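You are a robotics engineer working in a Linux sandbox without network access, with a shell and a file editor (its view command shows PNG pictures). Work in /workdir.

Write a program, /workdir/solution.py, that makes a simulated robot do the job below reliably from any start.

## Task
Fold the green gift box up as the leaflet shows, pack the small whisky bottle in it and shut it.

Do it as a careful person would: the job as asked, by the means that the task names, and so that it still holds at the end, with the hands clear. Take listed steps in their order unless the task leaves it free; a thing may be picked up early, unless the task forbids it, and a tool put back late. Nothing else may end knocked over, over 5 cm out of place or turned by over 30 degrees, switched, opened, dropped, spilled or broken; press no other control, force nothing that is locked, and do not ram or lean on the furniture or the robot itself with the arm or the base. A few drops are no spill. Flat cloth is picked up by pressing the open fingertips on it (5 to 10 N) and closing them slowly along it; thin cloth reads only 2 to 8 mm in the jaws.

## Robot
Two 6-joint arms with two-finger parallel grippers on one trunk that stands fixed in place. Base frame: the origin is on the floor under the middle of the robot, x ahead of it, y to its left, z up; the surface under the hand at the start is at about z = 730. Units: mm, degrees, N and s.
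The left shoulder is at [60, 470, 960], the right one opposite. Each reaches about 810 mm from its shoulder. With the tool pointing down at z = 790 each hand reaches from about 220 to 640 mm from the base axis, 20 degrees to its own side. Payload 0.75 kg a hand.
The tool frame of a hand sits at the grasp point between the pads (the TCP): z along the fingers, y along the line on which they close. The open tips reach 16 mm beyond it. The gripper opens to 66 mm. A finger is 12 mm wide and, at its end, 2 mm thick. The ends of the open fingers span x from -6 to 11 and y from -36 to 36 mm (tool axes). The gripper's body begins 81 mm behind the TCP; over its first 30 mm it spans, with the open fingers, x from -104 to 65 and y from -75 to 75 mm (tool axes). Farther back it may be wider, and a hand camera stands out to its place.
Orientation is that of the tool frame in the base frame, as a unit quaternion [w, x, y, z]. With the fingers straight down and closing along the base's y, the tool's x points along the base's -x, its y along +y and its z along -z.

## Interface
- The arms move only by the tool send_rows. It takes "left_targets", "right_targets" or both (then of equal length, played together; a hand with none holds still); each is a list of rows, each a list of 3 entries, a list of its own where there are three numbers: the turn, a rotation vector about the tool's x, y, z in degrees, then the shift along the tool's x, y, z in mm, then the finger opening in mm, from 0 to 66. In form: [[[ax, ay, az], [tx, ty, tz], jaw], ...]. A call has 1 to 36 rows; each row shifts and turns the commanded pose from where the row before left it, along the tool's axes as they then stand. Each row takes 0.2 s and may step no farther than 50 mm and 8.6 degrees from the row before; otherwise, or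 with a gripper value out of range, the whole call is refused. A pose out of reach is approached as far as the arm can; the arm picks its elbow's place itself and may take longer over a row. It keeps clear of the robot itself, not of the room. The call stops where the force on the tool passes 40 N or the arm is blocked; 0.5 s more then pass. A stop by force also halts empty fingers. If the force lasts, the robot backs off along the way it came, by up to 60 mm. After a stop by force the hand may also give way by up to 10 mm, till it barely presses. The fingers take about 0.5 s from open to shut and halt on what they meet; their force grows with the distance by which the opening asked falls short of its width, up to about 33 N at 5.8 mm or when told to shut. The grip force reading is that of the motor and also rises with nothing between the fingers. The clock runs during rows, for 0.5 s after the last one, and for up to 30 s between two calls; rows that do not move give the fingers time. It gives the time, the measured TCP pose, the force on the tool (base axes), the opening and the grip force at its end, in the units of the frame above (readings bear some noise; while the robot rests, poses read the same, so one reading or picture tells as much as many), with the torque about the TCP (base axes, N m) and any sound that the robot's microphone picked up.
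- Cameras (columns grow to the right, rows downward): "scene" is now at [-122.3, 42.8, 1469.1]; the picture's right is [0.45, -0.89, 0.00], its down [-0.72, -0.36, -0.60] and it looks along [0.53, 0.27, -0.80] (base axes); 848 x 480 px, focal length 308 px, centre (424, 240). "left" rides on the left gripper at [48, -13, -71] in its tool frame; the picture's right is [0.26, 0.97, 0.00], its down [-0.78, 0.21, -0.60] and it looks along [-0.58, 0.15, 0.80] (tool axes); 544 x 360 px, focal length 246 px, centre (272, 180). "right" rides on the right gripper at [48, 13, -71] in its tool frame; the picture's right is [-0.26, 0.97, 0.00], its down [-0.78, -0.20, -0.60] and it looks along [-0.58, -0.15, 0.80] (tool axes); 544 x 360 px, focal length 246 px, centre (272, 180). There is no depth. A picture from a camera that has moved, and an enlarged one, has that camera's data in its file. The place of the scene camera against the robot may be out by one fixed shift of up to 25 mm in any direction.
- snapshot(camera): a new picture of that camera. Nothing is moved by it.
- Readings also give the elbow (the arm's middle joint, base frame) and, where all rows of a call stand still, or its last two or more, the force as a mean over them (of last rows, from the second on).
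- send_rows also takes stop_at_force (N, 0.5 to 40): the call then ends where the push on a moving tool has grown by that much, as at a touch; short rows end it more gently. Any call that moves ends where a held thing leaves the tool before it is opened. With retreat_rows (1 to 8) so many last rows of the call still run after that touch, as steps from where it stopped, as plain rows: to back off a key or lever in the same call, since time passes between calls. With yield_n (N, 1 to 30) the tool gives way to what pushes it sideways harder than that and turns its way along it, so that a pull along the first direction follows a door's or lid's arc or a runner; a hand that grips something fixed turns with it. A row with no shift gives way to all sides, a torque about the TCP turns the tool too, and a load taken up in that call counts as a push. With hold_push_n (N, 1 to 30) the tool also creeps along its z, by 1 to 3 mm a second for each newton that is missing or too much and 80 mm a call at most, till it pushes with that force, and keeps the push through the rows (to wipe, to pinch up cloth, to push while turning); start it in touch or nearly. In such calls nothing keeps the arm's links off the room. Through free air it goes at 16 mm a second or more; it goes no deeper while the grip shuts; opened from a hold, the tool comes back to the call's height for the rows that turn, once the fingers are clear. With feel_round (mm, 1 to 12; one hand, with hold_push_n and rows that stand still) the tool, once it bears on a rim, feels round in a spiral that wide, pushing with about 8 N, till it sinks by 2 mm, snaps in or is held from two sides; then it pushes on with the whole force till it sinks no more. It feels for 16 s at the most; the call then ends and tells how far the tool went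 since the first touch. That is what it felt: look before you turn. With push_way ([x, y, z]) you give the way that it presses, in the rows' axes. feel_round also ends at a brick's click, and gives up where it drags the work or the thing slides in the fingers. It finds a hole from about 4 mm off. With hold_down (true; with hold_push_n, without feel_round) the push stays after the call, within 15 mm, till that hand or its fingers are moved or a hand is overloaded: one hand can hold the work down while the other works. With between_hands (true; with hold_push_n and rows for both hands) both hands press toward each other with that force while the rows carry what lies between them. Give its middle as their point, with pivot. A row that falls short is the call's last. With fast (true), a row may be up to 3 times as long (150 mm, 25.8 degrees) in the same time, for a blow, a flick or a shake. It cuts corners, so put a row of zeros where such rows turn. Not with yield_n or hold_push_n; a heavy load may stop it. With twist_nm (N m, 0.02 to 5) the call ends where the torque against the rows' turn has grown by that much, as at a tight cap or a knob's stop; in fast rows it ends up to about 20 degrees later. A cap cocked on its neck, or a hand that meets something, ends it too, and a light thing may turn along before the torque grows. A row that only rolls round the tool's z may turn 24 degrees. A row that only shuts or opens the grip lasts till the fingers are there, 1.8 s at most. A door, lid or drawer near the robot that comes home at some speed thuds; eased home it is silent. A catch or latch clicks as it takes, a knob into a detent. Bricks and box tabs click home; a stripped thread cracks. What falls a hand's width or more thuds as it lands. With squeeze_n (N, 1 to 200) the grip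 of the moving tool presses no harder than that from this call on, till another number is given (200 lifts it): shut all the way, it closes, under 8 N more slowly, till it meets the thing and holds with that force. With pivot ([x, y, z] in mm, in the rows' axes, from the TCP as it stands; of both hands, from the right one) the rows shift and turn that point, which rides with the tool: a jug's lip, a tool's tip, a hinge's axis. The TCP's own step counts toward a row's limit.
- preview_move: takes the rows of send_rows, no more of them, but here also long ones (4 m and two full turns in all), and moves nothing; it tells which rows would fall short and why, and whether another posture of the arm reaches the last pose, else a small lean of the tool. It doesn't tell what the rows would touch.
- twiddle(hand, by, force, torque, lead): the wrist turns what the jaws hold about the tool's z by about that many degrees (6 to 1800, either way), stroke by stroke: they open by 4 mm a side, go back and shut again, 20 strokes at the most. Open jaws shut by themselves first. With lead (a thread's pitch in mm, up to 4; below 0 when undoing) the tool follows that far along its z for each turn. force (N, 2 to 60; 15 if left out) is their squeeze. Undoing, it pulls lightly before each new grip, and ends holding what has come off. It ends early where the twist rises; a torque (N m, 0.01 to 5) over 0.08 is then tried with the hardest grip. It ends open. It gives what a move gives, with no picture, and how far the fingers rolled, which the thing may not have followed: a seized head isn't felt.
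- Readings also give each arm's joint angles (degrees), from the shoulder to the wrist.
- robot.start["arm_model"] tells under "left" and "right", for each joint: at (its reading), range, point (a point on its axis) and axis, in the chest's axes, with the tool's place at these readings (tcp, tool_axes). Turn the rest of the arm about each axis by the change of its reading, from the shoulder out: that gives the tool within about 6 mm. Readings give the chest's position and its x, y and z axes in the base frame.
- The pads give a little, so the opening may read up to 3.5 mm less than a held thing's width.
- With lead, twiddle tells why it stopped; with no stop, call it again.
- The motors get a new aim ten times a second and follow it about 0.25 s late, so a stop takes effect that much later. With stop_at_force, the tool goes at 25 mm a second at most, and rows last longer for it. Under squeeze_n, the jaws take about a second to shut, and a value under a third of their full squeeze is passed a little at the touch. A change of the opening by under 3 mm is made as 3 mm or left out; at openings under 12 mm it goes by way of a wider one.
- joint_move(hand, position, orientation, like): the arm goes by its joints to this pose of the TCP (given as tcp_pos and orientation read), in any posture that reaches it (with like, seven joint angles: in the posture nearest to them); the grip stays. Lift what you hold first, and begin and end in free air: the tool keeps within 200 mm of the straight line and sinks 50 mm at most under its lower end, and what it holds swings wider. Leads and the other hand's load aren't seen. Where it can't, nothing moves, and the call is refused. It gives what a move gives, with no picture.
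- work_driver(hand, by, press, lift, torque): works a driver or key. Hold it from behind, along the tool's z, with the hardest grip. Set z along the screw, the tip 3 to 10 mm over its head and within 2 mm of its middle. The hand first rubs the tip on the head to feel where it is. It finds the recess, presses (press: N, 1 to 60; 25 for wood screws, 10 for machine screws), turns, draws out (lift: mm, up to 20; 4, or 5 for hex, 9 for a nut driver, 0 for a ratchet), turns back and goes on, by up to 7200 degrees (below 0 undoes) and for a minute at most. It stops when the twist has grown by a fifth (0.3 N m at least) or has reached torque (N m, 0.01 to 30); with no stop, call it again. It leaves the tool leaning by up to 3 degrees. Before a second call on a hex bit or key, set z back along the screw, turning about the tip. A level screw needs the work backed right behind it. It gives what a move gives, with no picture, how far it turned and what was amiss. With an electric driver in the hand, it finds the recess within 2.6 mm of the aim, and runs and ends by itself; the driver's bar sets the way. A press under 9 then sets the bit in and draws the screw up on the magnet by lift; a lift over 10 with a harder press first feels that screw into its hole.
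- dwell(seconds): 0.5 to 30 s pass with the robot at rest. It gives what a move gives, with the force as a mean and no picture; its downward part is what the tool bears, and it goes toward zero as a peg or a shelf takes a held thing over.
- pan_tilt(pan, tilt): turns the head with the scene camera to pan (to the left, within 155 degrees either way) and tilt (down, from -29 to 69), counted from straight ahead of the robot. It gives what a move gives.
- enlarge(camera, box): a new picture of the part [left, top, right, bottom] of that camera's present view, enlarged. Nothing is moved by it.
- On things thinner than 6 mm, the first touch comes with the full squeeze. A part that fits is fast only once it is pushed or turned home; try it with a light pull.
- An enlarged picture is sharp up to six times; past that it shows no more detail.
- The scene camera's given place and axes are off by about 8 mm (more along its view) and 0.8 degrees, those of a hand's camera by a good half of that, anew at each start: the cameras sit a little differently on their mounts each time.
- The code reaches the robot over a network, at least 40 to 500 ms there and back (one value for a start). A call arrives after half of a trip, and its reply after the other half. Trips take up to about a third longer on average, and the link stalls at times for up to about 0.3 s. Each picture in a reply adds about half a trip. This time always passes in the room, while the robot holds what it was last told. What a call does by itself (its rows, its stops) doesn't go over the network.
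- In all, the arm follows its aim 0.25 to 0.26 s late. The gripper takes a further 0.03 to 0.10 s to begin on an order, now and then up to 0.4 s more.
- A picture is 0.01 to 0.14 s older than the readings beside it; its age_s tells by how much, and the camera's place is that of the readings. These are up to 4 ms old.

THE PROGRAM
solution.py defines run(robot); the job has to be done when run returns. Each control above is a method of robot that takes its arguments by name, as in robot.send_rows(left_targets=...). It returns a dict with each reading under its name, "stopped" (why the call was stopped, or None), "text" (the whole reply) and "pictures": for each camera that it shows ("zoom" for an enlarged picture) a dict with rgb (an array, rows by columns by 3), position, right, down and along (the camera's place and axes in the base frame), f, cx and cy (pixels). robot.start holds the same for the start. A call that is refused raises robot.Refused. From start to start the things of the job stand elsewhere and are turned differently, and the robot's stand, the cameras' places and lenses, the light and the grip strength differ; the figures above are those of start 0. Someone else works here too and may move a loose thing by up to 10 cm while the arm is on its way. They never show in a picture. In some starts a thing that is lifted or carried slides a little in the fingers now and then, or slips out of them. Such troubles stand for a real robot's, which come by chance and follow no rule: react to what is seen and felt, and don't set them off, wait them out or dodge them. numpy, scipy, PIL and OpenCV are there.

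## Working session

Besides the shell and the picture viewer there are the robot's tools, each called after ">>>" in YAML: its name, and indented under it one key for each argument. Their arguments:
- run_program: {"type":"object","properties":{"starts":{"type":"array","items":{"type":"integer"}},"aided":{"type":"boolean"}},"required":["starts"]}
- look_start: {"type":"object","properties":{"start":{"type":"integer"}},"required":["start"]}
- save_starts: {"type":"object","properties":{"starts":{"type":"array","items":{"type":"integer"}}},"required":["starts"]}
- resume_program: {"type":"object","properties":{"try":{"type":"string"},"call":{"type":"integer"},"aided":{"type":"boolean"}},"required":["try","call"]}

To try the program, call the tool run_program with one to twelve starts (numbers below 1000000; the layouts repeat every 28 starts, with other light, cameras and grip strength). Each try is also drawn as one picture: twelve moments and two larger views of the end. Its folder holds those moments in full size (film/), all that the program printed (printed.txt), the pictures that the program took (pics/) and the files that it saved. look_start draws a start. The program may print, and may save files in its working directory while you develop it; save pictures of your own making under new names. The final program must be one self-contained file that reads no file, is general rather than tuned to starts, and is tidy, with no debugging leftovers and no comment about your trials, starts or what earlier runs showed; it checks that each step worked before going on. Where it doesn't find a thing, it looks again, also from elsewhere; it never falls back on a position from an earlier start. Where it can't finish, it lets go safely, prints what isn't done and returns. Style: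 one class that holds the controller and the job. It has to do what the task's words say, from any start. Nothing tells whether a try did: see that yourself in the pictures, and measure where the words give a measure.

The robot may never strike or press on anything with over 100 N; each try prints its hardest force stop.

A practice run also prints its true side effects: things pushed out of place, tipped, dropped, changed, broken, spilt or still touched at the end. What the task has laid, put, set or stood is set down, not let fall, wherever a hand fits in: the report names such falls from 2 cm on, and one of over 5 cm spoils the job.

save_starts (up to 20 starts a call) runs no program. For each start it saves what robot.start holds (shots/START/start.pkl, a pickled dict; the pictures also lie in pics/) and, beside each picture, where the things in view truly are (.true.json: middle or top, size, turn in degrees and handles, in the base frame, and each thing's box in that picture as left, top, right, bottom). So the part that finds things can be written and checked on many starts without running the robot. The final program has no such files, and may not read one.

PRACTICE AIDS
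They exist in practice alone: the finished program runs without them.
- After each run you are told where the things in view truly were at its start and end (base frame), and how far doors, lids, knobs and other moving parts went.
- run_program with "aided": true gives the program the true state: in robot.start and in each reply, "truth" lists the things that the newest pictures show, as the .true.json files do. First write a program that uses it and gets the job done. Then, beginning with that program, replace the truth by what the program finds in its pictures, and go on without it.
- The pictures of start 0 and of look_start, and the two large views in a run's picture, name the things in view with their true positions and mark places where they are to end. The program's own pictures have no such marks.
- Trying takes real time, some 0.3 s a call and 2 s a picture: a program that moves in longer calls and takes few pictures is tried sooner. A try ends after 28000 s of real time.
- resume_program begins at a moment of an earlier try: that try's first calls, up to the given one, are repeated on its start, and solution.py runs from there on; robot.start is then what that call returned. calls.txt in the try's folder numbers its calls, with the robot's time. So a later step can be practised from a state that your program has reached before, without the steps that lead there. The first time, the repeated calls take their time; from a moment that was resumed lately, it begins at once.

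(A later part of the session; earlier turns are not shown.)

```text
truly, at the end (base frame, mm): green gift box inside top [382.0, -4.0, 732.0], turned -90.0 degrees; end post middle [446.0, 305.0, 753.0], turned 90.0 degrees; brass finial middle [263.0, 330.0, 743.0], turned 90.0 degrees; end post middle [446.0, 385.0, 753.0], turned 90.0 degrees; green gift box right wall top middle [378.0, -83.0, 773.0], turned to 91.6 degrees (shut 90.0, open 0.0); green gift box left wall top middle [378.0, 75.0, 773.0], turned to 88.9 degrees (shut 90.0, open 0.0); green gift box right outer wall middle [378.0, -85.0, 752.0], turned to 89.3 degrees (shut 90.0, open 0.0); green gift box right lid wing middle [376.0, -76.0, 756.0], turned to 90.8 degrees (shut 90.0, open 0.0); green gift box right inner wall middle [378.0, -80.0, 752.0], turned to 87.4 degrees (shut 90.0, open 0.0); green gift box left outer wall middle [378.0, 77.0, 752.0], turned to 89.3 degrees (shut 90.0, open 0.0); green gift box left lid wing middle [376.0, 68.0, 756.0], turned to 91.1 degrees (shut 90.0, open 0.0); green gift box left inner wall middle [378.0, 72.0, 753.0], turned to 90.1 degrees (shut 90.0, open 0.0); brass finial middle [263.0, 400.0, 743.0], turned 90.0 degrees; green gift box lid middle [378.0, -4.0, 771.0], turned to 90.4 degrees (shut 90.0, open 0.0); green gift box tuck flap middle [329.0, -4.0, 752.0], turned to 89.0 degrees (shut 90.0, open 0.0); green gift box front wall middle [327.0, -4.0, 752.0], turned to 89.0 degrees (shut 90.0, open 0.0)
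truly, parts that move: green gift box right back ear turns from 90 (shut) to 0 (open) degrees: 0 at the start, -80.9 to 160.1 on the way, 89.4 at the end; green gift box right outer wall turns from 90 (shut) to 0 (open) degrees: -0 at the start, -1.2 to 90.6 on the way, 89.3 at the end; green gift box right wall top turns from 90 (shut) to 0 (open) degrees: 0 at the start, -0.9 to 102.7 on the way, 91.6 at the end; green gift box right inner wall turns from 90 (shut) to 0 (open) degrees: 0 at the start, -0.8 to 108 on the way, 87.4 at the end; green gift box back wall turns from 90 (shut) to 0 (open) degrees: -0 at the start, -0.2 to 167.5 on the way, 91.5 at the end; green gift box right lid wing turns from 90 (shut) to 0 (open) degrees: 0 at the start, 0 to 172 on the way, 90.8 at the end; green gift box right front ear turns from 90 (shut) to 0 (open) degrees: -0 at the start, -76.9 to 158.7 on the way, 89.4 at the end; green gift box lid turns from 90 (shut) to 0 (open) degrees: -0 at the start, -68.8 to 90.4 on the way, 90.4 at the end

start 24: the program ran to its end; ended at 927 s after 454 calls; force stops 0; side effects: none; picture: runs/062_start24/film.png
truly, at the start (base frame, mm): green gift box middle [354.0, -158.0, 731.0], turned -100.0 degrees; small whisky bottle middle [384.0, 145.0, 796.0], turned 61.0 degrees; green gift box inside top [358.0, -159.0, 732.0], turned -100.0 degrees; green gift box left inner wall middle [380.0, -12.0, 731.0], turned to 0.0 degrees (shut 90.0, open 0.0); green gift box left wall top middle [376.0, -35.0, 731.0], turned to 0.0 degrees (shut 90.0, open 0.0); green gift box left front ear middle [302.0, -47.0, 731.0], turned to -0.0 degrees (shut 90.0, open 0.0); green gift box left outer wall middle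 [372.0, -58.0, 731.0], turned to -0.0 degrees (shut 90.0, open 0.0); green gift box right back ear middle [406.0, -269.0, 731.0], turned to 0.0 degrees (shut 90.0, open 0.0); green gift box right outer wall middle [336.0, -259.0, 731.0], turned to -0.0 degrees (shut 90.0, open 0.0); green gift box right wall top middle [332.0, -282.0, 731.0], turned to 0.0 degrees (shut 90.0, open 0.0); green gift box right inner wall middle [328.0, -304.0, 731.0], turned to 0.0 degrees (shut 90.0, open 0.0); green gift box left back ear middle [441.0, -72.0, 731.0], turned to 0.0 degrees (shut 90.0, open 0.0); green gift box back wall middle [425.0, -171.0, 731.0], turned to -0.0 degrees (shut 90.0, open 0.0); green gift box right front ear middle [267.0, -244.0, 731.0], turned to -0.0 degrees (shut 90.0, open 0.0); green gift box right lid wing middle [482.0, -269.0, 731.0], turned to 0.0 degrees (shut 90.0, open 0.0); green gift box front wall middle [283.0, -146.0, 731.0], turned to 0.0 degrees (shut 90.0, open 0.0)
truly, at the end (base frame, mm): green gift box inside top [383.0, -8.0, 732.0], turned -93.0 degrees; end post middle [446.0, 305.0, 753.0], turned 90.0 degrees; brass finial middle [263.0, 330.0, 743.0], turned 90.0 degrees; green gift box right wall top middle [375.0, -86.0, 773.0], turned to 89.2 degrees (shut 90.0, open 0.0); end post middle [446.0, 385.0, 753.0], turned 90.0 degrees; green gift box left wall top middle [383.0, 71.0, 773.0], turned to 87.9 degrees (shut 90.0, open 0.0); green gift box right outer wall middle [375.0, -88.0, 752.0], turned to 89.3 degrees (shut 90.0, open 0.0); green gift box right inner wall middle [375.0, -83.0, 753.0], turned to 89.8 degrees (shut 90.0, open 0.0); green gift box right lid wing middle [374.0, -79.0, 756.0], turned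 to 91.8 degrees (shut 90.0, open 0.0); green gift box left outer wall middle [383.0, 74.0, 752.0], turned to 89.3 degrees (shut 90.0, open 0.0); brass finial middle [263.0, 400.0, 743.0], turned 90.0 degrees; green gift box left lid wing middle [380.0, 65.0, 756.0], turned to 90.1 degrees (shut 90.0, open 0.0); green gift box left inner wall middle [382.0, 68.0, 753.0], turned to 91.1 degrees (shut 90.0, open 0.0); green gift box lid middle [379.0, -7.0, 771.0], turned to 91.0 degrees (shut 90.0, open 0.0); green gift box back wall middle [429.0, -10.0, 752.0], turned to 91.4 degrees (shut 90.0, open 0.0); green gift box front wall middle [328.0, -5.0, 752.0], turned to 89.2 degrees (shut 90.0, open 0.0)
truly, parts that move: green gift box left inner wall turns from 90 (shut) to 0 (open) degrees: 0 at the start, 0 to 108.3 on the way, 91.1 at the end; green gift box left wall top turns from 90 (shut) to 0 (open) degrees: 0 at the start, -0.5 to 103.3 on the way, 87.9 at the end; green gift box left front ear turns from 90 (shut) to 0 (open) degrees: -0 at the start, -75.1 to 160.7 on the way, 89.4 at the end; green gift box left outer wall turns from 90 (shut) to 0 (open) degrees: -0 at the start, -0 to 90.6 on the way, 89.3 at the end; green gift box right back ear turns from 90 (shut) to 0 (open) degrees: 0 at the start, -77.5 to 160.8 on the way, 89.4 at the end; green gift box right outer wall turns from 90 (shut) to 0 (open) degrees: -0 at the start, -1 to 90.5 on the way, 89.3 at the end; green gift box right wall top turns from 90 (shut) to 0 (open) degrees: 0 at the start, -0.3 to 102.5 on the way, 89.2 at the end; green gift box right inner wall turns from 90 (shut) to 0 (open) degrees: 0 at the start, 0 to 107.3 on the way, 89.8 at the end

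start 25: the program ran to its end; ended at 1028 s after 458 calls; force stops 0; side effects: none; picture: runs/062_start25/film.png
truly, at the start (base frame, mm): green gift box middle [347.0, -29.0, 731.0], turned 175.0 degrees; small whisky bottle middle [361.0, 208.0, 796.0], turned 83.0 degrees; green gift box inside top [346.0, -33.0, 732.0], turned 175.0 degrees; green gift box front wall middle [353.0, 42.0, 731.0], turned to 0.0 degrees (shut 90.0, open 0.0); green gift box left front ear middle [452.0, 32.0, 731.0], turned to -0.0 degrees (shut 90.0, open 0.0); green gift box right front ear middle [253.0, 50.0, 731.0], turned to -0.0 degrees (shut 90.0, open 0.0); green gift box right back ear middle [241.0, -90.0, 731.0], turned to 0.0 degrees (shut 90.0, open 0.0); green gift box left outer wall middle [448.0, -38.0, 731.0], turned to -0.0 degrees (shut 90.0, open 0.0); end post middle [446.0, 405.0, 753.0], turned 90.0 degrees; green gift box back wall middle [340.0, -101.0, 731.0], turned to -0.0 degrees (shut 90.0, open 0.0); green gift box right outer wall middle [245.0, -20.0, 731.0], turned to -0.0 degrees (shut 90.0, open 0.0); green gift box left wall top middle [471.0, -40.0, 731.0], turned to 0.0 degrees (shut 90.0, open 0.0); green gift box right lid wing middle [246.0, -166.0, 731.0], turned to 0.0 degrees (shut 90.0, open 0.0); green gift box right wall top middle [222.0, -18.0, 731.0], turned to -0.0 degrees (shut 90.0, open 0.0); green gift box right inner wall middle [199.0, -16.0, 731.0], turned to -0.0 degrees (shut 90.0, open 0.0); green gift box lid middle [334.0, -171.0, 731.0], turned to -0.0 degrees (shut 90.0, open 0.0)
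truly, at the end (base frame, mm): green gift box middle [374.0, 13.0, 731.0], turned -94.0 degrees; green gift box inside top [378.0, 13.0, 732.0], turned -94.0 degrees; green gift box left wall top middle [380.0, 92.0, 773.0], turned to 88.3 degrees (shut 90.0, open 0.0); green gift box right wall top middle [368.0, -65.0, 773.0], turned to 88.8 degrees (shut 90.0, open 0.0); end post middle [446.0, 405.0, 753.0], turned 90.0 degrees; green gift box left outer wall middle [380.0, 94.0, 752.0], turned to 89.3 degrees (shut 90.0, open 0.0); green gift box left lid wing middle [378.0, 85.0, 756.0], turned to 90.6 degrees (shut 90.0, open 0.0); green gift box left inner wall middle [380.0, 89.0, 753.0], turned to 90.7 degrees (shut 90.0, open 0.0); green gift box right outer wall middle [367.0, -68.0, 752.0], turned to 89.3 degrees (shut 90.0, open 0.0); green gift box right inner wall middle [368.0, -63.0, 753.0], turned to 90.2 degrees (shut 90.0, open 0.0); green gift box right lid wing middle [366.0, -58.0, 756.0], turned to 92.6 degrees (shut 90.0, open 0.0); folded red t-shirt middle [402.0, -464.0, 759.0], turned -89.0 degrees; brass finial middle [263.0, 430.0, 743.0], turned 90.0 degrees; folded red t-shirt middle [419.0, -459.0, 739.0], turned -91.0 degrees; green gift box lid middle [374.0, 13.0, 771.0], turned to 90.9 degrees (shut 90.0, open 0.0); end post middle [446.0, 485.0, 753.0], turned 90.0 degrees
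truly, parts that move: green gift box front wall turns from 90 (shut) to 0 (open) degrees: 0 at the start, 0 to 163 on the way, 89.1 at the end; green gift box left front ear turns from 90 (shut) to 0 (open) degrees: -0 at the start, -76.2 to 159.7 on the way, 89.4 at the end; green gift box right front ear turns from 90 (shut) to 0 (open) degrees: -0 at the start, -76.2 to 161 on the way, 89.4 at the end; green gift box right back ear turns from 90 (shut) to 0 (open) degrees: 0 at the start, -80.2 to 162.4 on the way, 89.4 at the end; green gift box left outer wall turns from 90 (shut) to 0 (open) degrees: -0 at the start, -0.1 to 90.1 on the way, 89.3 at the end; green gift box back wall turns from 90 (shut) to 0 (open) degrees: -0 at the start, -0.2 to 167.2 on the way, 91.5 at the end; green gift box right outer wall turns from 90 (shut) to 0 (open) degrees: -0 at the start, -0.9 to 90.5 on the way, 89.3 at the end; green gift box left wall top turns from 90 (shut) to 0 (open) degrees: 0 at the start, -0.5 to 101.6 on the way, 88.3 at the end

start 26: the program ran to its end; ended at 1011 s after 460 calls; force stops 0; side effects: none; picture: runs/062_start26/film.png
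truly, at the start (base frame, mm): green gift box middle [465.0, -133.0, 731.0], turned -179.0 degrees; small whisky bottle middle [488.0, 171.0, 796.0], turned 177.0 degrees; green gift box inside top [465.0, -137.0, 732.0], turned -179.0 degrees; green gift box right back ear middle [367.0, -205.0, 731.0], turned to 0.0 degrees (shut 90.0, open 0.0); green gift box right lid wing middle [380.0, -279.0, 731.0], turned to 0.0 degrees (shut 90.0, open 0.0); green gift box right wall top middle [340.0, -134.0, 731.0], turned to 0.0 degrees (shut 90.0, open 0.0); green gift box right inner wall middle [317.0, -135.0, 731.0], turned to 0.0 degrees (shut 90.0, open 0.0); green gift box right outer wall middle [363.0, -134.0, 731.0], turned to -0.0 degrees (shut 90.0, open 0.0); green gift box lid middle [467.0, -276.0, 731.0], turned to -0.0 degrees (shut 90.0, open 0.0); green gift box back wall middle [466.0, -205.0, 731.0], turned to -0.0 degrees (shut 90.0, open 0.0); green gift box tuck flap middle [468.0, -343.0, 731.0], turned to -0.0 degrees (shut 90.0, open 0.0); green gift box right front ear middle [364.0, -64.0, 731.0], turned to -0.0 degrees (shut 90.0, open 0.0); brass finial middle [363.0, 330.0, 743.0], turned 90.0 degrees; green gift box left lid wing middle [555.0, -277.0, 731.0], turned to 0.0 degrees (shut 90.0, open 0.0); green gift box front wall middle [464.0, -61.0, 731.0], turned to 0.0 degrees (shut 90.0, open 0.0); green gift box left back ear middle [566.0, -202.0, 731.0], turned to 0.0 degrees (shut 90.0, open 0.0)
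truly, at the end (base frame, mm): green gift box middle [383.0, -5.0, 731.0], turned -95.0 degrees; green gift box inside top [387.0, -6.0, 732.0], turned -95.0 degrees; brass finial middle [363.0, 330.0, 743.0], turned 90.0 degrees; green gift box right wall top middle [375.0, -84.0, 773.0], turned to 88.1 degrees (shut 90.0, open 0.0); brass finial middle [363.0, 400.0, 743.0], turned 90.0 degrees; green gift box left wall top middle [390.0, 73.0, 773.0], turned to 89.4 degrees (shut 90.0, open 0.0); green gift box right outer wall middle [375.0, -86.0, 752.0], turned to 89.3 degrees (shut 90.0, open 0.0); green gift box right inner wall middle [376.0, -81.0, 753.0], turned to 90.9 degrees (shut 90.0, open 0.0); green gift box right lid wing middle [374.0, -77.0, 756.0], turned to 93.0 degrees (shut 90.0, open 0.0); green gift box right front ear middle [346.0, -81.0, 751.0], turned to 89.4 degrees (shut 90.0, open 0.0); end post middle [546.0, 305.0, 753.0], turned 90.0 degrees; green gift box left outer wall middle [390.0, 75.0, 752.0], turned to 89.3 degrees (shut 90.0, open 0.0); green gift box left lid wing middle [387.0, 67.0, 756.0], turned to 90.1 degrees (shut 90.0, open 0.0); green gift box left inner wall middle [389.0, 70.0, 753.0], turned to 89.7 degrees (shut 90.0, open 0.0); end post middle [546.0, 385.0, 753.0], turned 90.0 degrees; green gift box lid middle [383.0, -5.0, 771.0], turned to 90.9 degrees (shut 90.0, open 0.0)
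truly, parts that move: green gift box right back ear turns from 90 (shut) to 0 (open) degrees: 0 at the start, -74.4 to 163 on the way, 89.4 at the end; green gift box right lid wing turns from 90 (shut) to 0 (open) degrees: 0 at the start, -0.5 to 172 on the way, 93 at the end; green gift box right wall top turns from 90 (shut) to 0 (open) degrees: 0 at the start, -1.1 to 100.3 on the way, 88.1 at the end; green gift box right inner wall turns from 90 (shut) to 0 (open) degrees: 0 at the start, -1 to 108.1 on the way, 90.9 at the end; green gift box right outer wall turns from 90 (shut) to 0 (open) degrees: -0 at the start, -0.8 to 89.7 on the way, 89.3 at the end; green gift box lid turns from 90 (shut) to 0 (open) degrees: -0 at the start, -69.8 to 90.9 on the way, 90.9 at the end; green gift box back wall turns from 90 (shut) to 0 (open) degrees: -0 at the start, -0 to 165.9 on the way, 91.5 at the end; green gift box tuck flap turns from 90 (shut) to 0 (open) degrees: -0 at the start, -0 to 110.1 on the way, 88.5 at the end

start 36: the program ran to its end; ended at 1097 s after 463 calls; force stops 0; side effects: none; picture: runs/062_start36/film.png
truly, at the start (base frame, mm): green gift box middle [353.0, -3.0, 731.0], turned 168.0 degrees; small whisky bottle middle [360.0, 205.0, 796.0], turned 161.0 degrees; green gift box inside top [352.0, -7.0, 732.0], turned 168.0 degrees; green gift box lid middle [323.0, -142.0, 731.0], turned to -0.0 degrees (shut 90.0, open 0.0); green gift box back wall middle [338.0, -73.0, 731.0], turned to -0.0 degrees (shut 90.0, open 0.0); green gift box left lid wing middle [407.0, -164.0, 731.0], turned to 0.0 degrees (shut 90.0, open 0.0); green gift box tuck flap middle [308.0, -208.0, 731.0], turned to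 -0.0 degrees (shut 90.0, open 0.0); end post middle [446.0, 405.0, 753.0], turned 90.0 degrees; green gift box left back ear middle [436.0, -93.0, 731.0], turned to 0.0 degrees (shut 90.0, open 0.0); green gift box right lid wing middle [237.0, -126.0, 731.0], turned to 0.0 degrees (shut 90.0, open 0.0); green gift box right back ear middle [241.0, -50.0, 731.0], turned to 0.0 degrees (shut 90.0, open 0.0); green gift box left outer wall middle [453.0, -25.0, 731.0], turned to -0.0 degrees (shut 90.0, open 0.0); green gift box right outer wall middle [254.0, 19.0, 731.0], turned to -0.0 degrees (shut 90.0, open 0.0); green gift box left wall top middle [476.0, -30.0, 731.0], turned to 0.0 degrees (shut 90.0, open 0.0); green gift box front wall middle [369.0, 67.0, 731.0], turned to 0.0 degrees (shut 90.0, open 0.0); green gift box right wall top middle [231.0, 24.0, 731.0], turned to 0.0 degrees (shut 90.0, open 0.0)
truly, at the end (base frame, mm): green gift box middle [385.0, 7.0, 731.0], turned -97.0 degrees; green gift box inside top [389.0, 6.0, 732.0], turned -97.0 degrees; green gift box left wall top middle [394.0, 85.0, 773.0], turned to 88.2 degrees (shut 90.0, open 0.0); end post middle [446.0, 405.0, 753.0], turned 90.0 degrees; green gift box right wall top middle [375.0, -72.0, 773.0], turned to 89.6 degrees (shut 90.0, open 0.0); green gift box left outer wall middle [395.0, 87.0, 752.0], turned to 89.3 degrees (shut 90.0, open 0.0); green gift box left lid wing middle [391.0, 79.0, 756.0], turned to 90.4 degrees (shut 90.0, open 0.0); green gift box left inner wall middle [394.0, 82.0, 753.0], turned to 90.8 degrees (shut 90.0, open 0.0); green gift box right outer wall middle [375.0, -74.0, 752.0], turned to 89.3 degrees (shut 90.0, open 0.0); green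 gift box right inner wall middle [375.0, -69.0, 753.0], turned to 89.4 degrees (shut 90.0, open 0.0); green gift box right lid wing middle [374.0, -64.0, 756.0], turned to 92.9 degrees (shut 90.0, open 0.0); green gift box right front ear middle [345.0, -68.0, 751.0], turned to 89.4 degrees (shut 90.0, open 0.0); folded red t-shirt middle [402.0, -464.0, 759.0], turned -89.0 degrees; brass finial middle [263.0, 430.0, 743.0], turned 90.0 degrees; folded red t-shirt middle [419.0, -459.0, 739.0], turned -91.0 degrees; green gift box lid middle [385.0, 7.0, 771.0], turned to 90.8 degrees (shut 90.0, open 0.0)
truly, parts that move: green gift box lid turns from 90 (shut) to 0 (open) degrees: -0 at the start, -69 to 90.8 on the way, 90.8 at the end; green gift box back wall turns from 90 (shut) to 0 (open) degrees: -0 at the start, -0.1 to 166.2 on the way, 91.6 at the end; green gift box left lid wing turns from 90 (shut) to 0 (open) degrees: 0 at the start, 0 to 167.6 on the way, 90.4 at the end; green gift box tuck flap turns from 90 (shut) to 0 (open) degrees: -0 at the start, -0 to 114.2 on the way, 88.7 at the end; green gift box left back ear turns from 90 (shut) to 0 (open) degrees: 0 at the start, -73 to 161.2 on the way, 89.4 at the end; green gift box right lid wing turns from 90 (shut) to 0 (open) degrees: 0 at the start, -1.2 to 172 on the way, 92.9 at the end; green gift box right back ear turns from 90 (shut) to 0 (open) degrees: 0 at the start, -73 to 160.9 on the way, 89.4 at the end; green gift box left outer wall turns from 90 (shut) to 0 (open) degrees: -0 at the start, -0.1 to 90.6 on the way, 89.3 at the end

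start 38: the program ran to its end; ended at 966 s after 468 calls; force stops 0; side effects: none; picture: runs/062_start38/film.png
truly, at the start (base frame, mm): green gift box middle [414.0, -186.0, 731.0], turned -112.0 degrees; small whisky bottle middle [459.0, 105.0, 796.0], turned 29.0 degrees; green gift box inside top [417.0, -188.0, 732.0], turned -112.0 degrees; green gift box right back ear middle [441.0, -306.0, 731.0], turned to 0.0 degrees (shut 90.0, open 0.0); green gift box right lid wing middle [515.0, -322.0, 731.0], turned to 0.0 degrees (shut 90.0, open 0.0); green gift box right inner wall middle [357.0, -323.0, 731.0], turned to 0.0 degrees (shut 90.0, open 0.0); green gift box right wall top middle [366.0, -302.0, 731.0], turned to 0.0 degrees (shut 90.0, open 0.0); green gift box right outer wall middle [375.0, -281.0, 731.0], turned to -0.0 degrees (shut 90.0, open 0.0); green gift box left front ear middle [386.0, -67.0, 731.0], turned to -0.0 degrees (shut 90.0, open 0.0); green gift box back wall middle [480.0, -214.0, 731.0], turned to -0.0 degrees (shut 90.0, open 0.0); green gift box left inner wall middle [470.0, -49.0, 731.0], turned to 0.0 degrees (shut 90.0, open 0.0); green gift box left wall top middle [461.0, -70.0, 731.0], turned to 0.0 degrees (shut 90.0, open 0.0); green gift box lid middle [546.0, -241.0, 731.0], turned to -0.0 degrees (shut 90.0, open 0.0); folded red t-shirt middle [452.0, -564.0, 759.0], turned -89.0 degrees; green gift box right front ear middle [310.0, -252.0, 731.0], turned to -0.0 degrees (shut 90.0, open 0.0); green gift box left outer wall middle [452.0, -92.0, 731.0], turned to -0.0 degrees (shut 90.0, open 0.0)
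truly, at the end (base frame, mm): green gift box middle [377.0, -12.0, 731.0], turned -98.0 degrees; green gift box inside top [381.0, -12.0, 732.0], turned -98.0 degrees; brass finial middle [313.0, 330.0, 743.0], turned 90.0 degrees; end post middle [496.0, 305.0, 753.0], turned 90.0 degrees; green gift box right wall top middle [366.0, -90.0, 773.0], turned to 94.6 degrees (shut 90.0, open 0.0); green gift box right outer wall middle [366.0, -92.0, 752.0], turned to 89.4 degrees (shut 90.0, open 0.0); green gift box left wall top middle [387.0, 66.0, 773.0], turned to 88.2 degrees (shut 90.0, open 0.0); green gift box right inner wall middle [367.0, -87.0, 752.0], turned to 84.4 degrees (shut 90.0, open 0.0); green gift box right lid wing middle [366.0, -83.0, 756.0], turned to 92.6 degrees (shut 90.0, open 0.0); brass finial middle [313.0, 400.0, 743.0], turned 90.0 degrees; end post middle [496.0, 385.0, 753.0], turned 90.0 degrees; green gift box left outer wall middle [388.0, 69.0, 752.0], turned to 89.3 degrees (shut 90.0, open 0.0); green gift box left lid wing middle [385.0, 61.0, 756.0], turned to 89.7 degrees (shut 90.0, open 0.0); green gift box left inner wall middle [387.0, 64.0, 753.0], turned to 90.8 degrees (shut 90.0, open 0.0); green gift box lid middle [377.0, -12.0, 771.0], turned to 91.5 degrees (shut 90.0, open 0.0); green gift box back wall middle [427.0, -18.0, 752.0], turned to 90.9 degrees (shut 90.0, open 0.0)
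truly, parts that move: green gift box right back ear turns from 90 (shut) to 0 (open) degrees: 0 at the start, -74.3 to 164.2 on the way, 89.4 at the end; green gift box right lid wing turns from 90 (shut) to 0 (open) degrees: 0 at the start, -0.9 to 172 on the way, 92.6 at the end; green gift box right inner wall turns from 90 (shut) to 0 (open) degrees: 0 at the start, 0 to 107.3 on the way, 84.4 at the end; green gift box right wall top turns from 90 (shut) to 0 (open) degrees: 0 at the start, -0.4 to 102.2 on the way, 94.6 at the end; green gift box right outer wall turns from 90 (shut) to 0 (open) degrees: -0 at the start, -0.6 to 90.5 on the way, 89.4 at the end; green gift box left front ear turns from 90 (shut) to 0 (open) degrees: -0 at the start, -80.8 to 159.6 on the way, 89.4 at the end; green gift box back wall turns from 90 (shut) to 0 (open) degrees: -0 at the start, -0.3 to 166.2 on the way, 90.9 at the end; green gift box left inner wall turns from 90 (shut) to 0 (open) degrees: 0 at the start, 0 to 107.4 on the way, 90.8 at the end

start 44: the program ran to its end; ended at 1107 s after 495 calls; force stops 0; side effects: none; picture: runs/062_start44/film.png
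truly, at the start (base frame, mm): green gift box middle [386.0, -105.0, 731.0], turned -133.0 degrees; small whisky bottle middle [476.0, 121.0, 796.0], turned -13.0 degrees; green gift box inside top [388.0, -107.0, 732.0], turned -133.0 degrees; green gift box right back ear middle [368.0, -226.0, 731.0], turned to 0.0 degrees (shut 90.0, open 0.0); green gift box right lid wing middle [431.0, -268.0, 731.0], turned to 0.0 degrees (shut 90.0, open 0.0); green gift box lid middle [489.0, -203.0, 731.0], turned to -0.0 degrees (shut 90.0, open 0.0); green gift box back wall middle [438.0, -154.0, 731.0], turned to -0.0 degrees (shut 90.0, open 0.0); green gift box right outer wall middle [315.0, -179.0, 731.0], turned to -0.0 degrees (shut 90.0, open 0.0); green gift box right wall top middle [299.0, -196.0, 731.0], turned to 0.0 degrees (shut 90.0, open 0.0); green gift box right inner wall middle [284.0, -212.0, 731.0], turned to 0.0 degrees (shut 90.0, open 0.0); green gift box tuck flap middle [538.0, -250.0, 731.0], turned to -0.0 degrees (shut 90.0, open 0.0); green gift box right front ear middle [266.0, -129.0, 731.0], turned to -0.0 degrees (shut 90.0, open 0.0); green gift box front wall middle [334.0, -55.0, 731.0], turned to 0.0 degrees (shut 90.0, open 0.0); green gift box left front ear middle [403.0, 16.0, 731.0], turned to -0.0 degrees (shut 90.0, open 0.0); green gift box left lid wing middle [551.0, -141.0, 731.0], turned to 0.0 degrees (shut 90.0, open 0.0); green gift box left back ear middle [505.0, -81.0, 731.0], turned to 0.0 degrees (shut 90.0, open 0.0)
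truly, at the end (base frame, mm): green gift box middle [381.0, -8.0, 731.0], turned -90.0 degrees; green gift box inside top [385.0, -8.0, 732.0], turned -90.0 degrees; brass finial middle [313.0, 330.0, 743.0], turned 90.0 degrees; end post middle [496.0, 305.0, 753.0], turned 90.0 degrees; green gift box right wall top middle [381.0, -87.0, 773.0], turned to 92.0 degrees (shut 90.0, open 0.0); green gift box left wall top middle [382.0, 71.0, 773.0], turned to 89.4 degrees (shut 90.0, open 0.0); green gift box right outer wall middle [381.0, -89.0, 752.0], turned to 89.3 degrees (shut 90.0, open 0.0); brass finial middle [313.0, 400.0, 743.0], turned 90.0 degrees; green gift box right lid wing middle [379.0, -80.0, 756.0], turned to 91.5 degrees (shut 90.0, open 0.0); green gift box right inner wall middle [381.0, -84.0, 752.0], turned to 87.0 degrees (shut 90.0, open 0.0); end post middle [496.0, 385.0, 753.0], turned 90.0 degrees; green gift box left outer wall middle [382.0, 73.0, 752.0], turned to 89.3 degrees (shut 90.0, open 0.0); green gift box left lid wing middle [380.0, 64.0, 756.0], turned to 91.3 degrees (shut 90.0, open 0.0); green gift box left inner wall middle [382.0, 68.0, 753.0], turned to 89.6 degrees (shut 90.0, open 0.0); green gift box lid middle [381.0, -8.0, 771.0], turned to 90.8 degrees (shut 90.0, open 0.0); green gift box tuck flap middle [332.0, -8.0, 751.0], turned to 88.6 degrees (shut 90.0, open 0.0)
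truly, parts that move: green gift box right back ear turns from 90 (shut) to 0 (open) degrees: 0 at the start, -76.6 to 163.3 on the way, 89.4 at the end; green gift box right lid wing turns from 90 (shut) to 0 (open) degrees: 0 at the start, -1.1 to 172 on the way, 91.5 at the end; green gift box lid turns from 90 (shut) to 0 (open) degrees: -0 at the start, -69.8 to 90.8 on the way, 90.8 at the end; green gift box back wall turns from 90 (shut) to 0 (open) degrees: -0 at the start, -0.2 to 166.6 on the way, 91.4 at the end; green gift box right outer wall turns from 90 (shut) to 0 (open) degrees: -0 at the start, -1.1 to 90.5 on the way, 89.3 at the end; green gift box right wall top turns from 90 (shut) to 0 (open) degrees: 0 at the start, -1.1 to 103 on the way, 92 at the end; green gift box right inner wall turns from 90 (shut) to 0 (open) degrees: 0 at the start, -1.1 to 107.4 on the way, 87 at the end; green gift box tuck flap turns from 90 (shut) to 0 (open) degrees: -0 at the start, -0 to 109.7 on the way, 88.6 at the end
```

```bash
cd /workdir && cp -r src bak/src_062
./ov 062
```

```text
--- 062_start12: #33 lay 0;#52 lay 1;#69 pl 0;#80 pl 1;#97 pl 2;#141 front 0;#169 back 0;#194 back 0;#222 right ears 0;#222 pl 0;#258 left ears 0;#283 right side 0;#310 left side 0;#337 right wing 0;#337 pl 0;#366 left wing 0;#385 lid and tuck 0;#403 pack 0;#422 shutting the lid 0;END OK 454 t 972.7 
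--- 062_start15: #34 lay 0;#50 lay 1;#67 pl 0;#78 pl 1;#123 front 0;#155 back 0;#180 back 0;#209 right ears 0;#240 left ears 0;#240 pl 0;#278 right side 0;#301 left side 0;#325 right wing 0;#325 pl 0;#355 left wing 0;#378 lid and tuck 0;#400 pack 0;#420 shutting the lid 0;END OK 449 t 1035.8 
--- 062_start17: #33 lay 0;#47 lay 1;#63 pl 0;#76 pl 1;#91 pl 2;#109 pl 3;#155 front 0;#180 back 0;#204 back 0;#227 right ears 0;#227 pl 0;#266 left ears 0;#297 right side 0;#321 left side 0;#345 right wing 0;#345 pl 0;#376 left wing 0;#399 lid and tuck 0;#419 pack 0;#442 shutting the lid 0;END OK 471 t 952.1 
--- 062_start19: #33 lay 0;#47 lay 1;#63 pl 0;#74 pl 1;#91 pl 2;#107 pl 3;#153 front 0;#182 back 0;#206 back 0;#236 right ears 0;#265 left ears 0;#291 right side 0;#313 left side 0;#340 right wing 0;#340 pl 0;#375 left wing 0;#397 lid and tuck 0;#419 pack 0;#440 shutting the lid 0;END OK 466 t 1004.8 
--- 062_start20: #33 lay 0;#46 lay 1;lay: the bottle has been moved;#57 lay 2;#77 pl 0;#87 pl 1;#131 front 0;#160 back 0;#183 back 0;#213 right ears 0;#244 left ears 0;#272 right side 0;#272 pl 0;#309 left side 0;#336 right wing 0;#336 pl 0;#368 left wing 0;#387 lid and tuck 0;#406 pack 0;#425 shutting the lid 0;END OK 451 t 955.6 
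--- 062_start23: #33 lay 0;#46 lay 1;#63 pl 0;#74 pl 1;#92 pl 2;#137 front 0;#168 back 0;#193 back 0;#221 right ears 0;#221 pl 0;#261 left ears 0;#288 right side 0;#311 left side 0;#338 right wing 0;#338 pl 0;#370 left wing 0;#389 lid and tuck 0;#414 pack 0;#433 shutting the lid 0;END OK 460 t 1042.3 
--- 062_start24: #33 lay 0;#48 lay 1;#68 pl 0;#77 pl 1;#125 front 0;#155 back 0;#178 back 0;#205 right ears 0;#205 pl 0;#247 left ears 0;#272 right side 0;#298 left side 0;#326 right wing 0;#326 pl 0;#358 left wing 0;#381 lid and tuck 0;#401 pack 0;#422 shutting the lid 0;END OK 454 t 926.2 
--- 062_start25: #33 lay 0;#47 lay 1;#64 pl 0;#73 pl 1;#90 pl 2;#108 pl 3;#155 front 0;#184 back 0;#206 back 0;#236 right ears 0;#265 left ears 0;#292 right side 0;#315 left side 0;#341 right wing 0;#341 pl 0;#374 left wing 0;#397 lid and tuck 0;#417 pack 0;#437 shutting the lid 0;END OK 458 t 1026.2 
--- 062_start26: #33 lay 0;#46 lay 1;#62 pl 0;#72 pl 1;#88 pl 2;#103 pl 3;#146 front 0;#170 back 0;#194 back 0;#222 right ears 0;#250 left ears 0;#276 right side 0;#276 pl 0;#309 left side 0;#333 right wing 0;#333 pl 0;#367 left wing 0;#387 lid and tuck 0;#410 pack 0;#431 shutting the lid 0;END OK 460 t 1009.6 
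--- 062_start36: #32 lay 0;#46 lay 1;#63 pl 0;#73 pl 1;#90 pl 2;#106 pl 3;#152 front 0;#176 back 0;#201 back 0;#226 right ears 0;#226 pl 0;#263 left ears 0;#289 right side 0;#313 left side 0;#340 right wing 0;#340 pl 0;#373 left wing 0;#393 lid and tuck 0;#414 pack 0;#433 shutting the lid 0;END OK 463 t 1095.4 
--- 062_start38: #33 lay 0;#47 lay 1;#64 pl 0;#75 pl 1;#117 front 0;#137 front 1;#169 back 0;#192 back 0;#192 pl 0;#230 right ears 0;#261 left ears 0;#289 right side 0;#312 left side 0;#344 right wing 0;#344 pl 0;#381 left wing 0;#401 lid and tuck 0;#420 pack 0;#439 shutting the lid 0;END OK 468 t 965.6 
--- 062_start44: #33 lay 0;#47 lay 1;#64 pl 0;#73 pl 1;#91 pl 2;#134 front 0;#160 front 1;#191 back 0;#215 back 0;#241 right ears 0;#269 left ears 0;#269 pl 0;#317 right side 0;#342 left side 0;#371 right wing 0;#371 pl 0;#402 left wing 0;#423 lid and tuck 0;#444 pack 0;#463 shutting the lid 0;END OK 495 t 1105.0 
```

View /workdir/runs/062_start38/film.png

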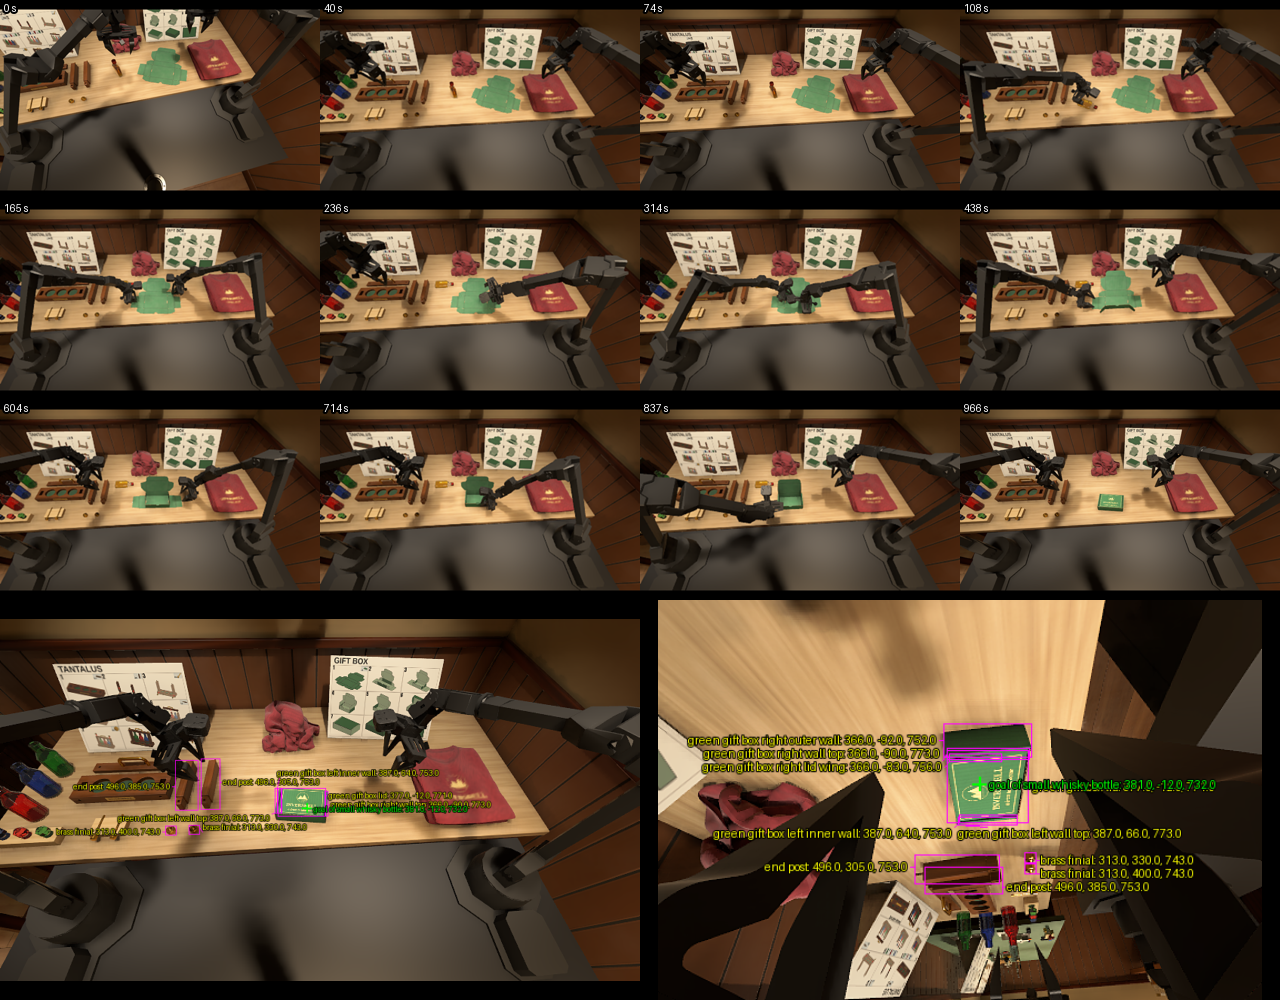

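```bash
cd /workdir; ls *.png /tmp/*leaf* 2>/dev/null; cat src/40_walls.py src/50_sides.py
```

```text
    # ---------------------------------------------------------------- front and back walls

    def pry(self, hand, x, jaw):
        """Works a fingertip in under the flat front wall, and leaves it at x.

        Friction lifts the edge a little and the crease keeps it so; the leaning pad, rubbed along it, then wedges under."""
        def place(y, z, push=0., down=0., tilt=4., along=32., speed=3., rub=0.):
            axes = self.aimed(tilt, 90, -90)
            return dict(position=self.lower_pad(self.at(x + along, y - 92.4, z), axes, jaw), axes=axes,
                        push=self.way(-rub, push, -down), speed=speed)

        touch = [place(-5, 0, 0, 2), place(0, 0, 1.5, 2, speed=1.5), place(0, 0, 2.2, 2), place(0, 0, 3, 2)]
        self.approach(hand, place(-5, 90)["position"], touch[0]["axes"], jaw, place(-5, 8)["position"])
        self.play({hand: self.route(hand, *touch)})
        low = self.pose(hand)[0][2]
        for z in range(1, 10):
            if self.pose(hand)[0][2] < low + 1.3:
                self.go(hand, **place(0, z, 3))
        rub = [place(part, part, 3, 1.5, min(4 + 26 * part, 15), 32 * (1 - part), rub=1.5) for part in np.linspace(0, 1, 17)]
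        self.play({hand: self.route(hand, place(-5, 1.5), *touch, *rub)})
        if self.miss(hand) @ self.way(0, 1, 0) > 8:
            raise Failed("the finger has slid over the front wall")

    def fold_front(self, peak):
        """Lifts the front wall and bends it well past upright, since the crease springs back by about half."""
        def place(angle, off=0.):
            tilt, jaw = np.interp(angle, [20, 55], [15, 28]), np.interp(angle, [75, 115], [64, 28])
            axes, lap = self.aimed(tilt, 90, -90), np.interp(angle, [5, 70], [3, 7.4]) * turn([-max(angle, 90 - tilt), 0, 0])[:, 1]
            point = self.spot("front", x, -92.4, off, {"front": angle}) + self.way(*lap)
            push = [0, np.interp(angle, [20, 70], [3, 0]), 0] + angle / 55 * turn([-angle, 0, 0])[:, 2]
            return self.lower_pad(point, axes, jaw), axes, jaw, self.way(*push) * (not off)

        hand, x, begin = "right", 26., max(self.crease["front"], 6)
        self.hold("left", -16, 28, self.aimed(45, 0), jaw=34.)
        self.check_held()
        if begin < 12:
            self.pry(hand, x, 64.)
        else:
            start, axes, jaw, _ = place(begin, .1)
            self.approach(hand, start + self.way(0, -8, 90), axes, jaw, start + self.way(0, -8, 0))
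        self.play({hand: [place(angle) for angle in np.r_[begin:60:3, max(begin, 60):peak:5, peak]]})
        self.bear(hand, -UP)
        self.play({hand: [place(angle, .1) for angle in np.linspace(peak, 75, 10)]}, free=False)
        self.crease.update({"front": 90, "left front ear": -37, "right front ear": -37})
        self.withdraw(hand, (0, -12, 15), (0, 0, 80))
        self.withdraw("left", (-15, 0, 40), (-15, 0, 40))

    def lift_back(self):
        """Lifts the lid by a wing, close to the back wall, until that wall stays half up."""
        hand, jaw = "right", 34.
        axes = self.aimed(52, 170, 90)
        down = self.pinch_front("left")
        self.go("left", down + 45 * UP, speed=6., free=False)
        start, under = (self.lower_pad(self.at(x, 110, 3), axes, jaw) for x in (114, 72))
        self.approach(hand, start + self.way(30, 0, 100), axes, jaw, start + 10 * UP, start)
        self.go(hand, under, speed=5., free=False)
        self.go("left", down, speed=6., free=False)
        self.set_jaw("left", 60.)
        self.go("left", down + self.way(0, 6, 4), turn(self.way(-4, 0, 0)) @ self.arm["left"].goal[1], free=False)
        self.press("left", [*(down + self.way(0, 6, 0))[:2], TABLE + 8], 17.)
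        path = []
        for angle in range(15, 96, 5):
            axes = self.aimed(55, np.interp(angle, [10, 95], [170, 188]), 100 - angle)
            point = self.spot("back", 72, 108, np.interp(angle, [15, 80], [8, 0]), {"back": angle})
            path.append((point + axes[:, 1] * jaw / 2, axes, jaw, self.way(-1, 0, 0)))
        self.play({hand: path}, free=False)
        self.play({hand: path[-2:3:-2]}, free=False)
        self.crease["back"] = 42
        self.withdraw(hand, (35, 0, 14), (40, 0, 60))
        self.withdraw("left", (-15, 0, 40), (-15, 0, 40))

    def bend_back(self, peak):
        """Pushes the back wall over to `peak` with the shut fingers."""
        def place(angle, off=0.):
            tilt, heading, x, y, out = (np.interp(angle, [45, 90, 115, 140, 160], values) for values in (
                (56, 48, 42, 36, 30), (186, 208, 208, 207, 205), (72, 56, 46, 40, 35), (104, 107, 104, 89, 87), (12, 3, 2, 3, 3)))
            push = self.way(*turn([angle, 0, 0])[:, 2]) * np.interp(angle, [60, 120, 160], [0, 2, 8]) * (not off)
            return self.spot("back", x, y, out + off, {"back": angle}), self.aimed(tilt, heading), 0., push

        hand, begin = "right", self.crease["back"]
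        self.hold("left", -147, 0, self.aimed(45, 0), jaw=66., watch=True)
        self.check_held()
        start, axes = place(begin, 10)[:2]
        self.approach(hand, start + self.way(75, 10, 90), axes, 0., start + self.way(45, 5, 16), start)
        self.play({hand: [place(angle) for angle in np.linspace(begin, peak, int(peak - begin) // 5)]}, free=False)
        self.bear(hand, self.way(*turn([peak, 0, 0])[:, 2]))
        self.play({hand: [place(angle, 1) for angle in np.linspace(peak, 75, 12)]}, free=False)
        self.crease.update({"back": 90, "left back ear": -15, "right back ear": -15})
        self.withdraw(hand, (35, 20, 25), (40, 0, 60))
        self.withdraw("left", (0, 0, 40))

    # ---------------------------------------------------------------- ears and side walls

    def fold_flap(self, hand, crease, outward, inward, axes, sweep, gap, force=0., speed=7.):
        """Sweeps a flap round its crease with one finger and pinches it toward the panel it hangs on till `gap` is left.

        `sweep` lists that finger's places along `outward` (the flat flap) and `inward` (the way it folds)."""
        def place(out, ahead, jaw=None):
            jaw = jaw or max(ahead + 9, 14.)
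            return dict(position=crease + out * outward + (ahead - jaw / 2) * inward, jaw=jaw)

        start = place(*sweep[0])["position"]
        self.approach(hand, start - 70 * axes[:, 2] + 50 * UP, axes, 14., start - 35 * axes[:, 2] + 10 * UP, start)
        legs = [dict(place(out, ahead), speed=speed, push=force * (ahead > 0) * unit(out * inward - ahead * outward))
                for out, ahead in sweep[1:]]
        self.play({hand: self.route(hand, *legs)}, free=False)
        out, ahead = sweep[-1]
        self.play({hand: self.route(hand, *[place(out, ahead + f * (gap - .8 - ahead), (ahead + 9) * (1 - f) + f * gap)
                                            for f in (.25, .5, .75, 1, 1, 1)])}, free=False)
        self.play({hand: self.route(hand, dict(place(out, ahead), speed=4.), dict(place(22, ahead), speed=8.))}, free=False)

    def fold_ears(self, hand, holder, gap):
        """Folds in the ears on one side. The finger follows each ear's end, which would else jam on it."""
        side = SIDE[hand]
        sweep = [(16, -45), (17, -38), (24, -31), (33, -18), (36, -5), (33, 8), (28, 19), (17, 29), (0, 33), (-20, 32)]
        self.hold(holder, -147 * side, 0, self.aimed(28, 90 - 90 * side), jaw=66., watch=True)
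        for wall, end in ("front", -1), ("back", 1):
            if self.crease[f"{hand} {wall} ear"] < SQUARE[0]:
                self.check_held()
                crease = self.spot(wall, side * 78.4, end * 67.2, 0, self.crease) - self.way(0, end * CARD / 2, 0)
                self.fold_flap(hand, crease, self.way(side, 0, 0), self.way(0, -end, 0), self.aimed(54, 90 + 90 * side),
                               sweep, gap)
                self.crease[f"{hand} {wall} ear"] = 87
                self.withdraw(hand, (side * 28, 0, 50), (side * 10, 0, 20))
        self.withdraw(holder, (-side * 10, 0, 40))

    def roll_side(self, hand, holder):
        """Raises a side flap with one finger and rolls it in over the ears, while the other finger backs the outer wall."""
        def place(x, z, tilt=0., jaw=0., push=0.):
            """Path entry with the inner finger's tip at (x, z); as it comes upright, the hand leans away from the lid."""
            axes = turn(self.way(0, side * tilt, 0)) @ self.aimed(np.interp(tilt, [6, 21, 45], [30, 17, 3]), 90)
            across = self.way(side * np.cos(np.radians(tilt)), 0, -np.sin(np.radians(tilt)))
            return self.at(side * x, -5, z) + across * jaw / 2, axes, jaw, push * UP

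        def raising(angle):
            flap, back = (np.array([np.cos(a), np.sin(a)]) for a in np.radians([angle, max(angle, 61)]))
            return place(*[80.8, .8] + 87.8 * flap - np.interp(angle, [17, 60], [24, 16]) * back + back[::-1] * [3, -3], 48)

        side, outer = SIDE[hand], self.crease[f"{hand} outer"]
        self.square_up()
        down = self.pinch_front(holder)
        if self.crease[f"{hand} top"] + self.crease[f"{hand} inner"] < 45 or outer < 25:
            lift = 44 if outer < 25 else 0
            self.go(holder, down + lift * UP, speed=6., free=False)
            begin = max(outer - 15, 17)
            under, axes = raising(begin)[:2]
            self.approach(hand, under + self.way(side * 65, 0, 100), axes, 0., under + self.way(side * 16, 0, 3))
            self.go(hand, under, speed=6., free=False)
            path = [raising(angle) for angle in np.arange(begin, 91, 6)] + [place(75, 73, 48, 14), place(66, 69, 48, 26)]
        else:                                                       # the flap is curled already and has sprung back
            start, axes, jaw, _ = place(88, 64, 45, 50)
            self.approach(hand, start + self.way(side * 45, 0, 80), axes, jaw, start)
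            path = [place(78, 65, 45, 47), place(67, 65, 45, 42)]
        self.go(holder, down, push=-3 * UP, speed=6.)
        self.play({hand: path + [place(*entry) for entry in (
            (57, 62, 45, 37), (54, 58, 39, 38), (52, 54, 33, 38), (50, 49.5, 27, 37), (49, 45, 21, 36, -1),
            (49, 40.5, 16, 35, -2), (49.5, 36, 12, 34, -2), (50.5, 32, 9, 33, -3), (51, 28, 6, 33, -3), (52, 23, 3, 32, -3),
            (54, 19, 0, 31, -2), (56, 17, 0, 29, -1), (58, 16, 0, 27, -1), (59, 16, 0, 26, -1))]})
        self.crease.update({f"{hand} {name}": 90 for name in ("outer", "top", "inner")})
        clicks = self.clicks
        for squeeze in 10, 14, 18, 14:                              # pinch the double wall, then push its tab into the slot
            self.go(hand, place(61, 18, 0, 24)[0], jaw=24., free=False)
            self.play({hand: [place(x, 18) for x in (74, 76, 78, 78, 78)]}, free=False)
            self.play({hand: [place(78, z, 0, 0, -push * squeeze) for z, push in (
                (18, 0), (18, 0), (17, .3), (15, .6), (13, .8), (11, 1), (9, 1), (9, 1))]}, squeeze_n=squeeze)
            self.play({hand: [place(78, 9)] * 3 + [place(61, 12, 0, 24)] * 3}, free=False, squeeze_n=200)
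            if self.clicks > clicks:
                self.latched.add(hand)
                break
        self.withdraw(hand, (0, -23, 40), (side * 50, -10, 30))
        self.release(holder, (-side * 10, 0, 40), (-side * 30, 0, 40))
```

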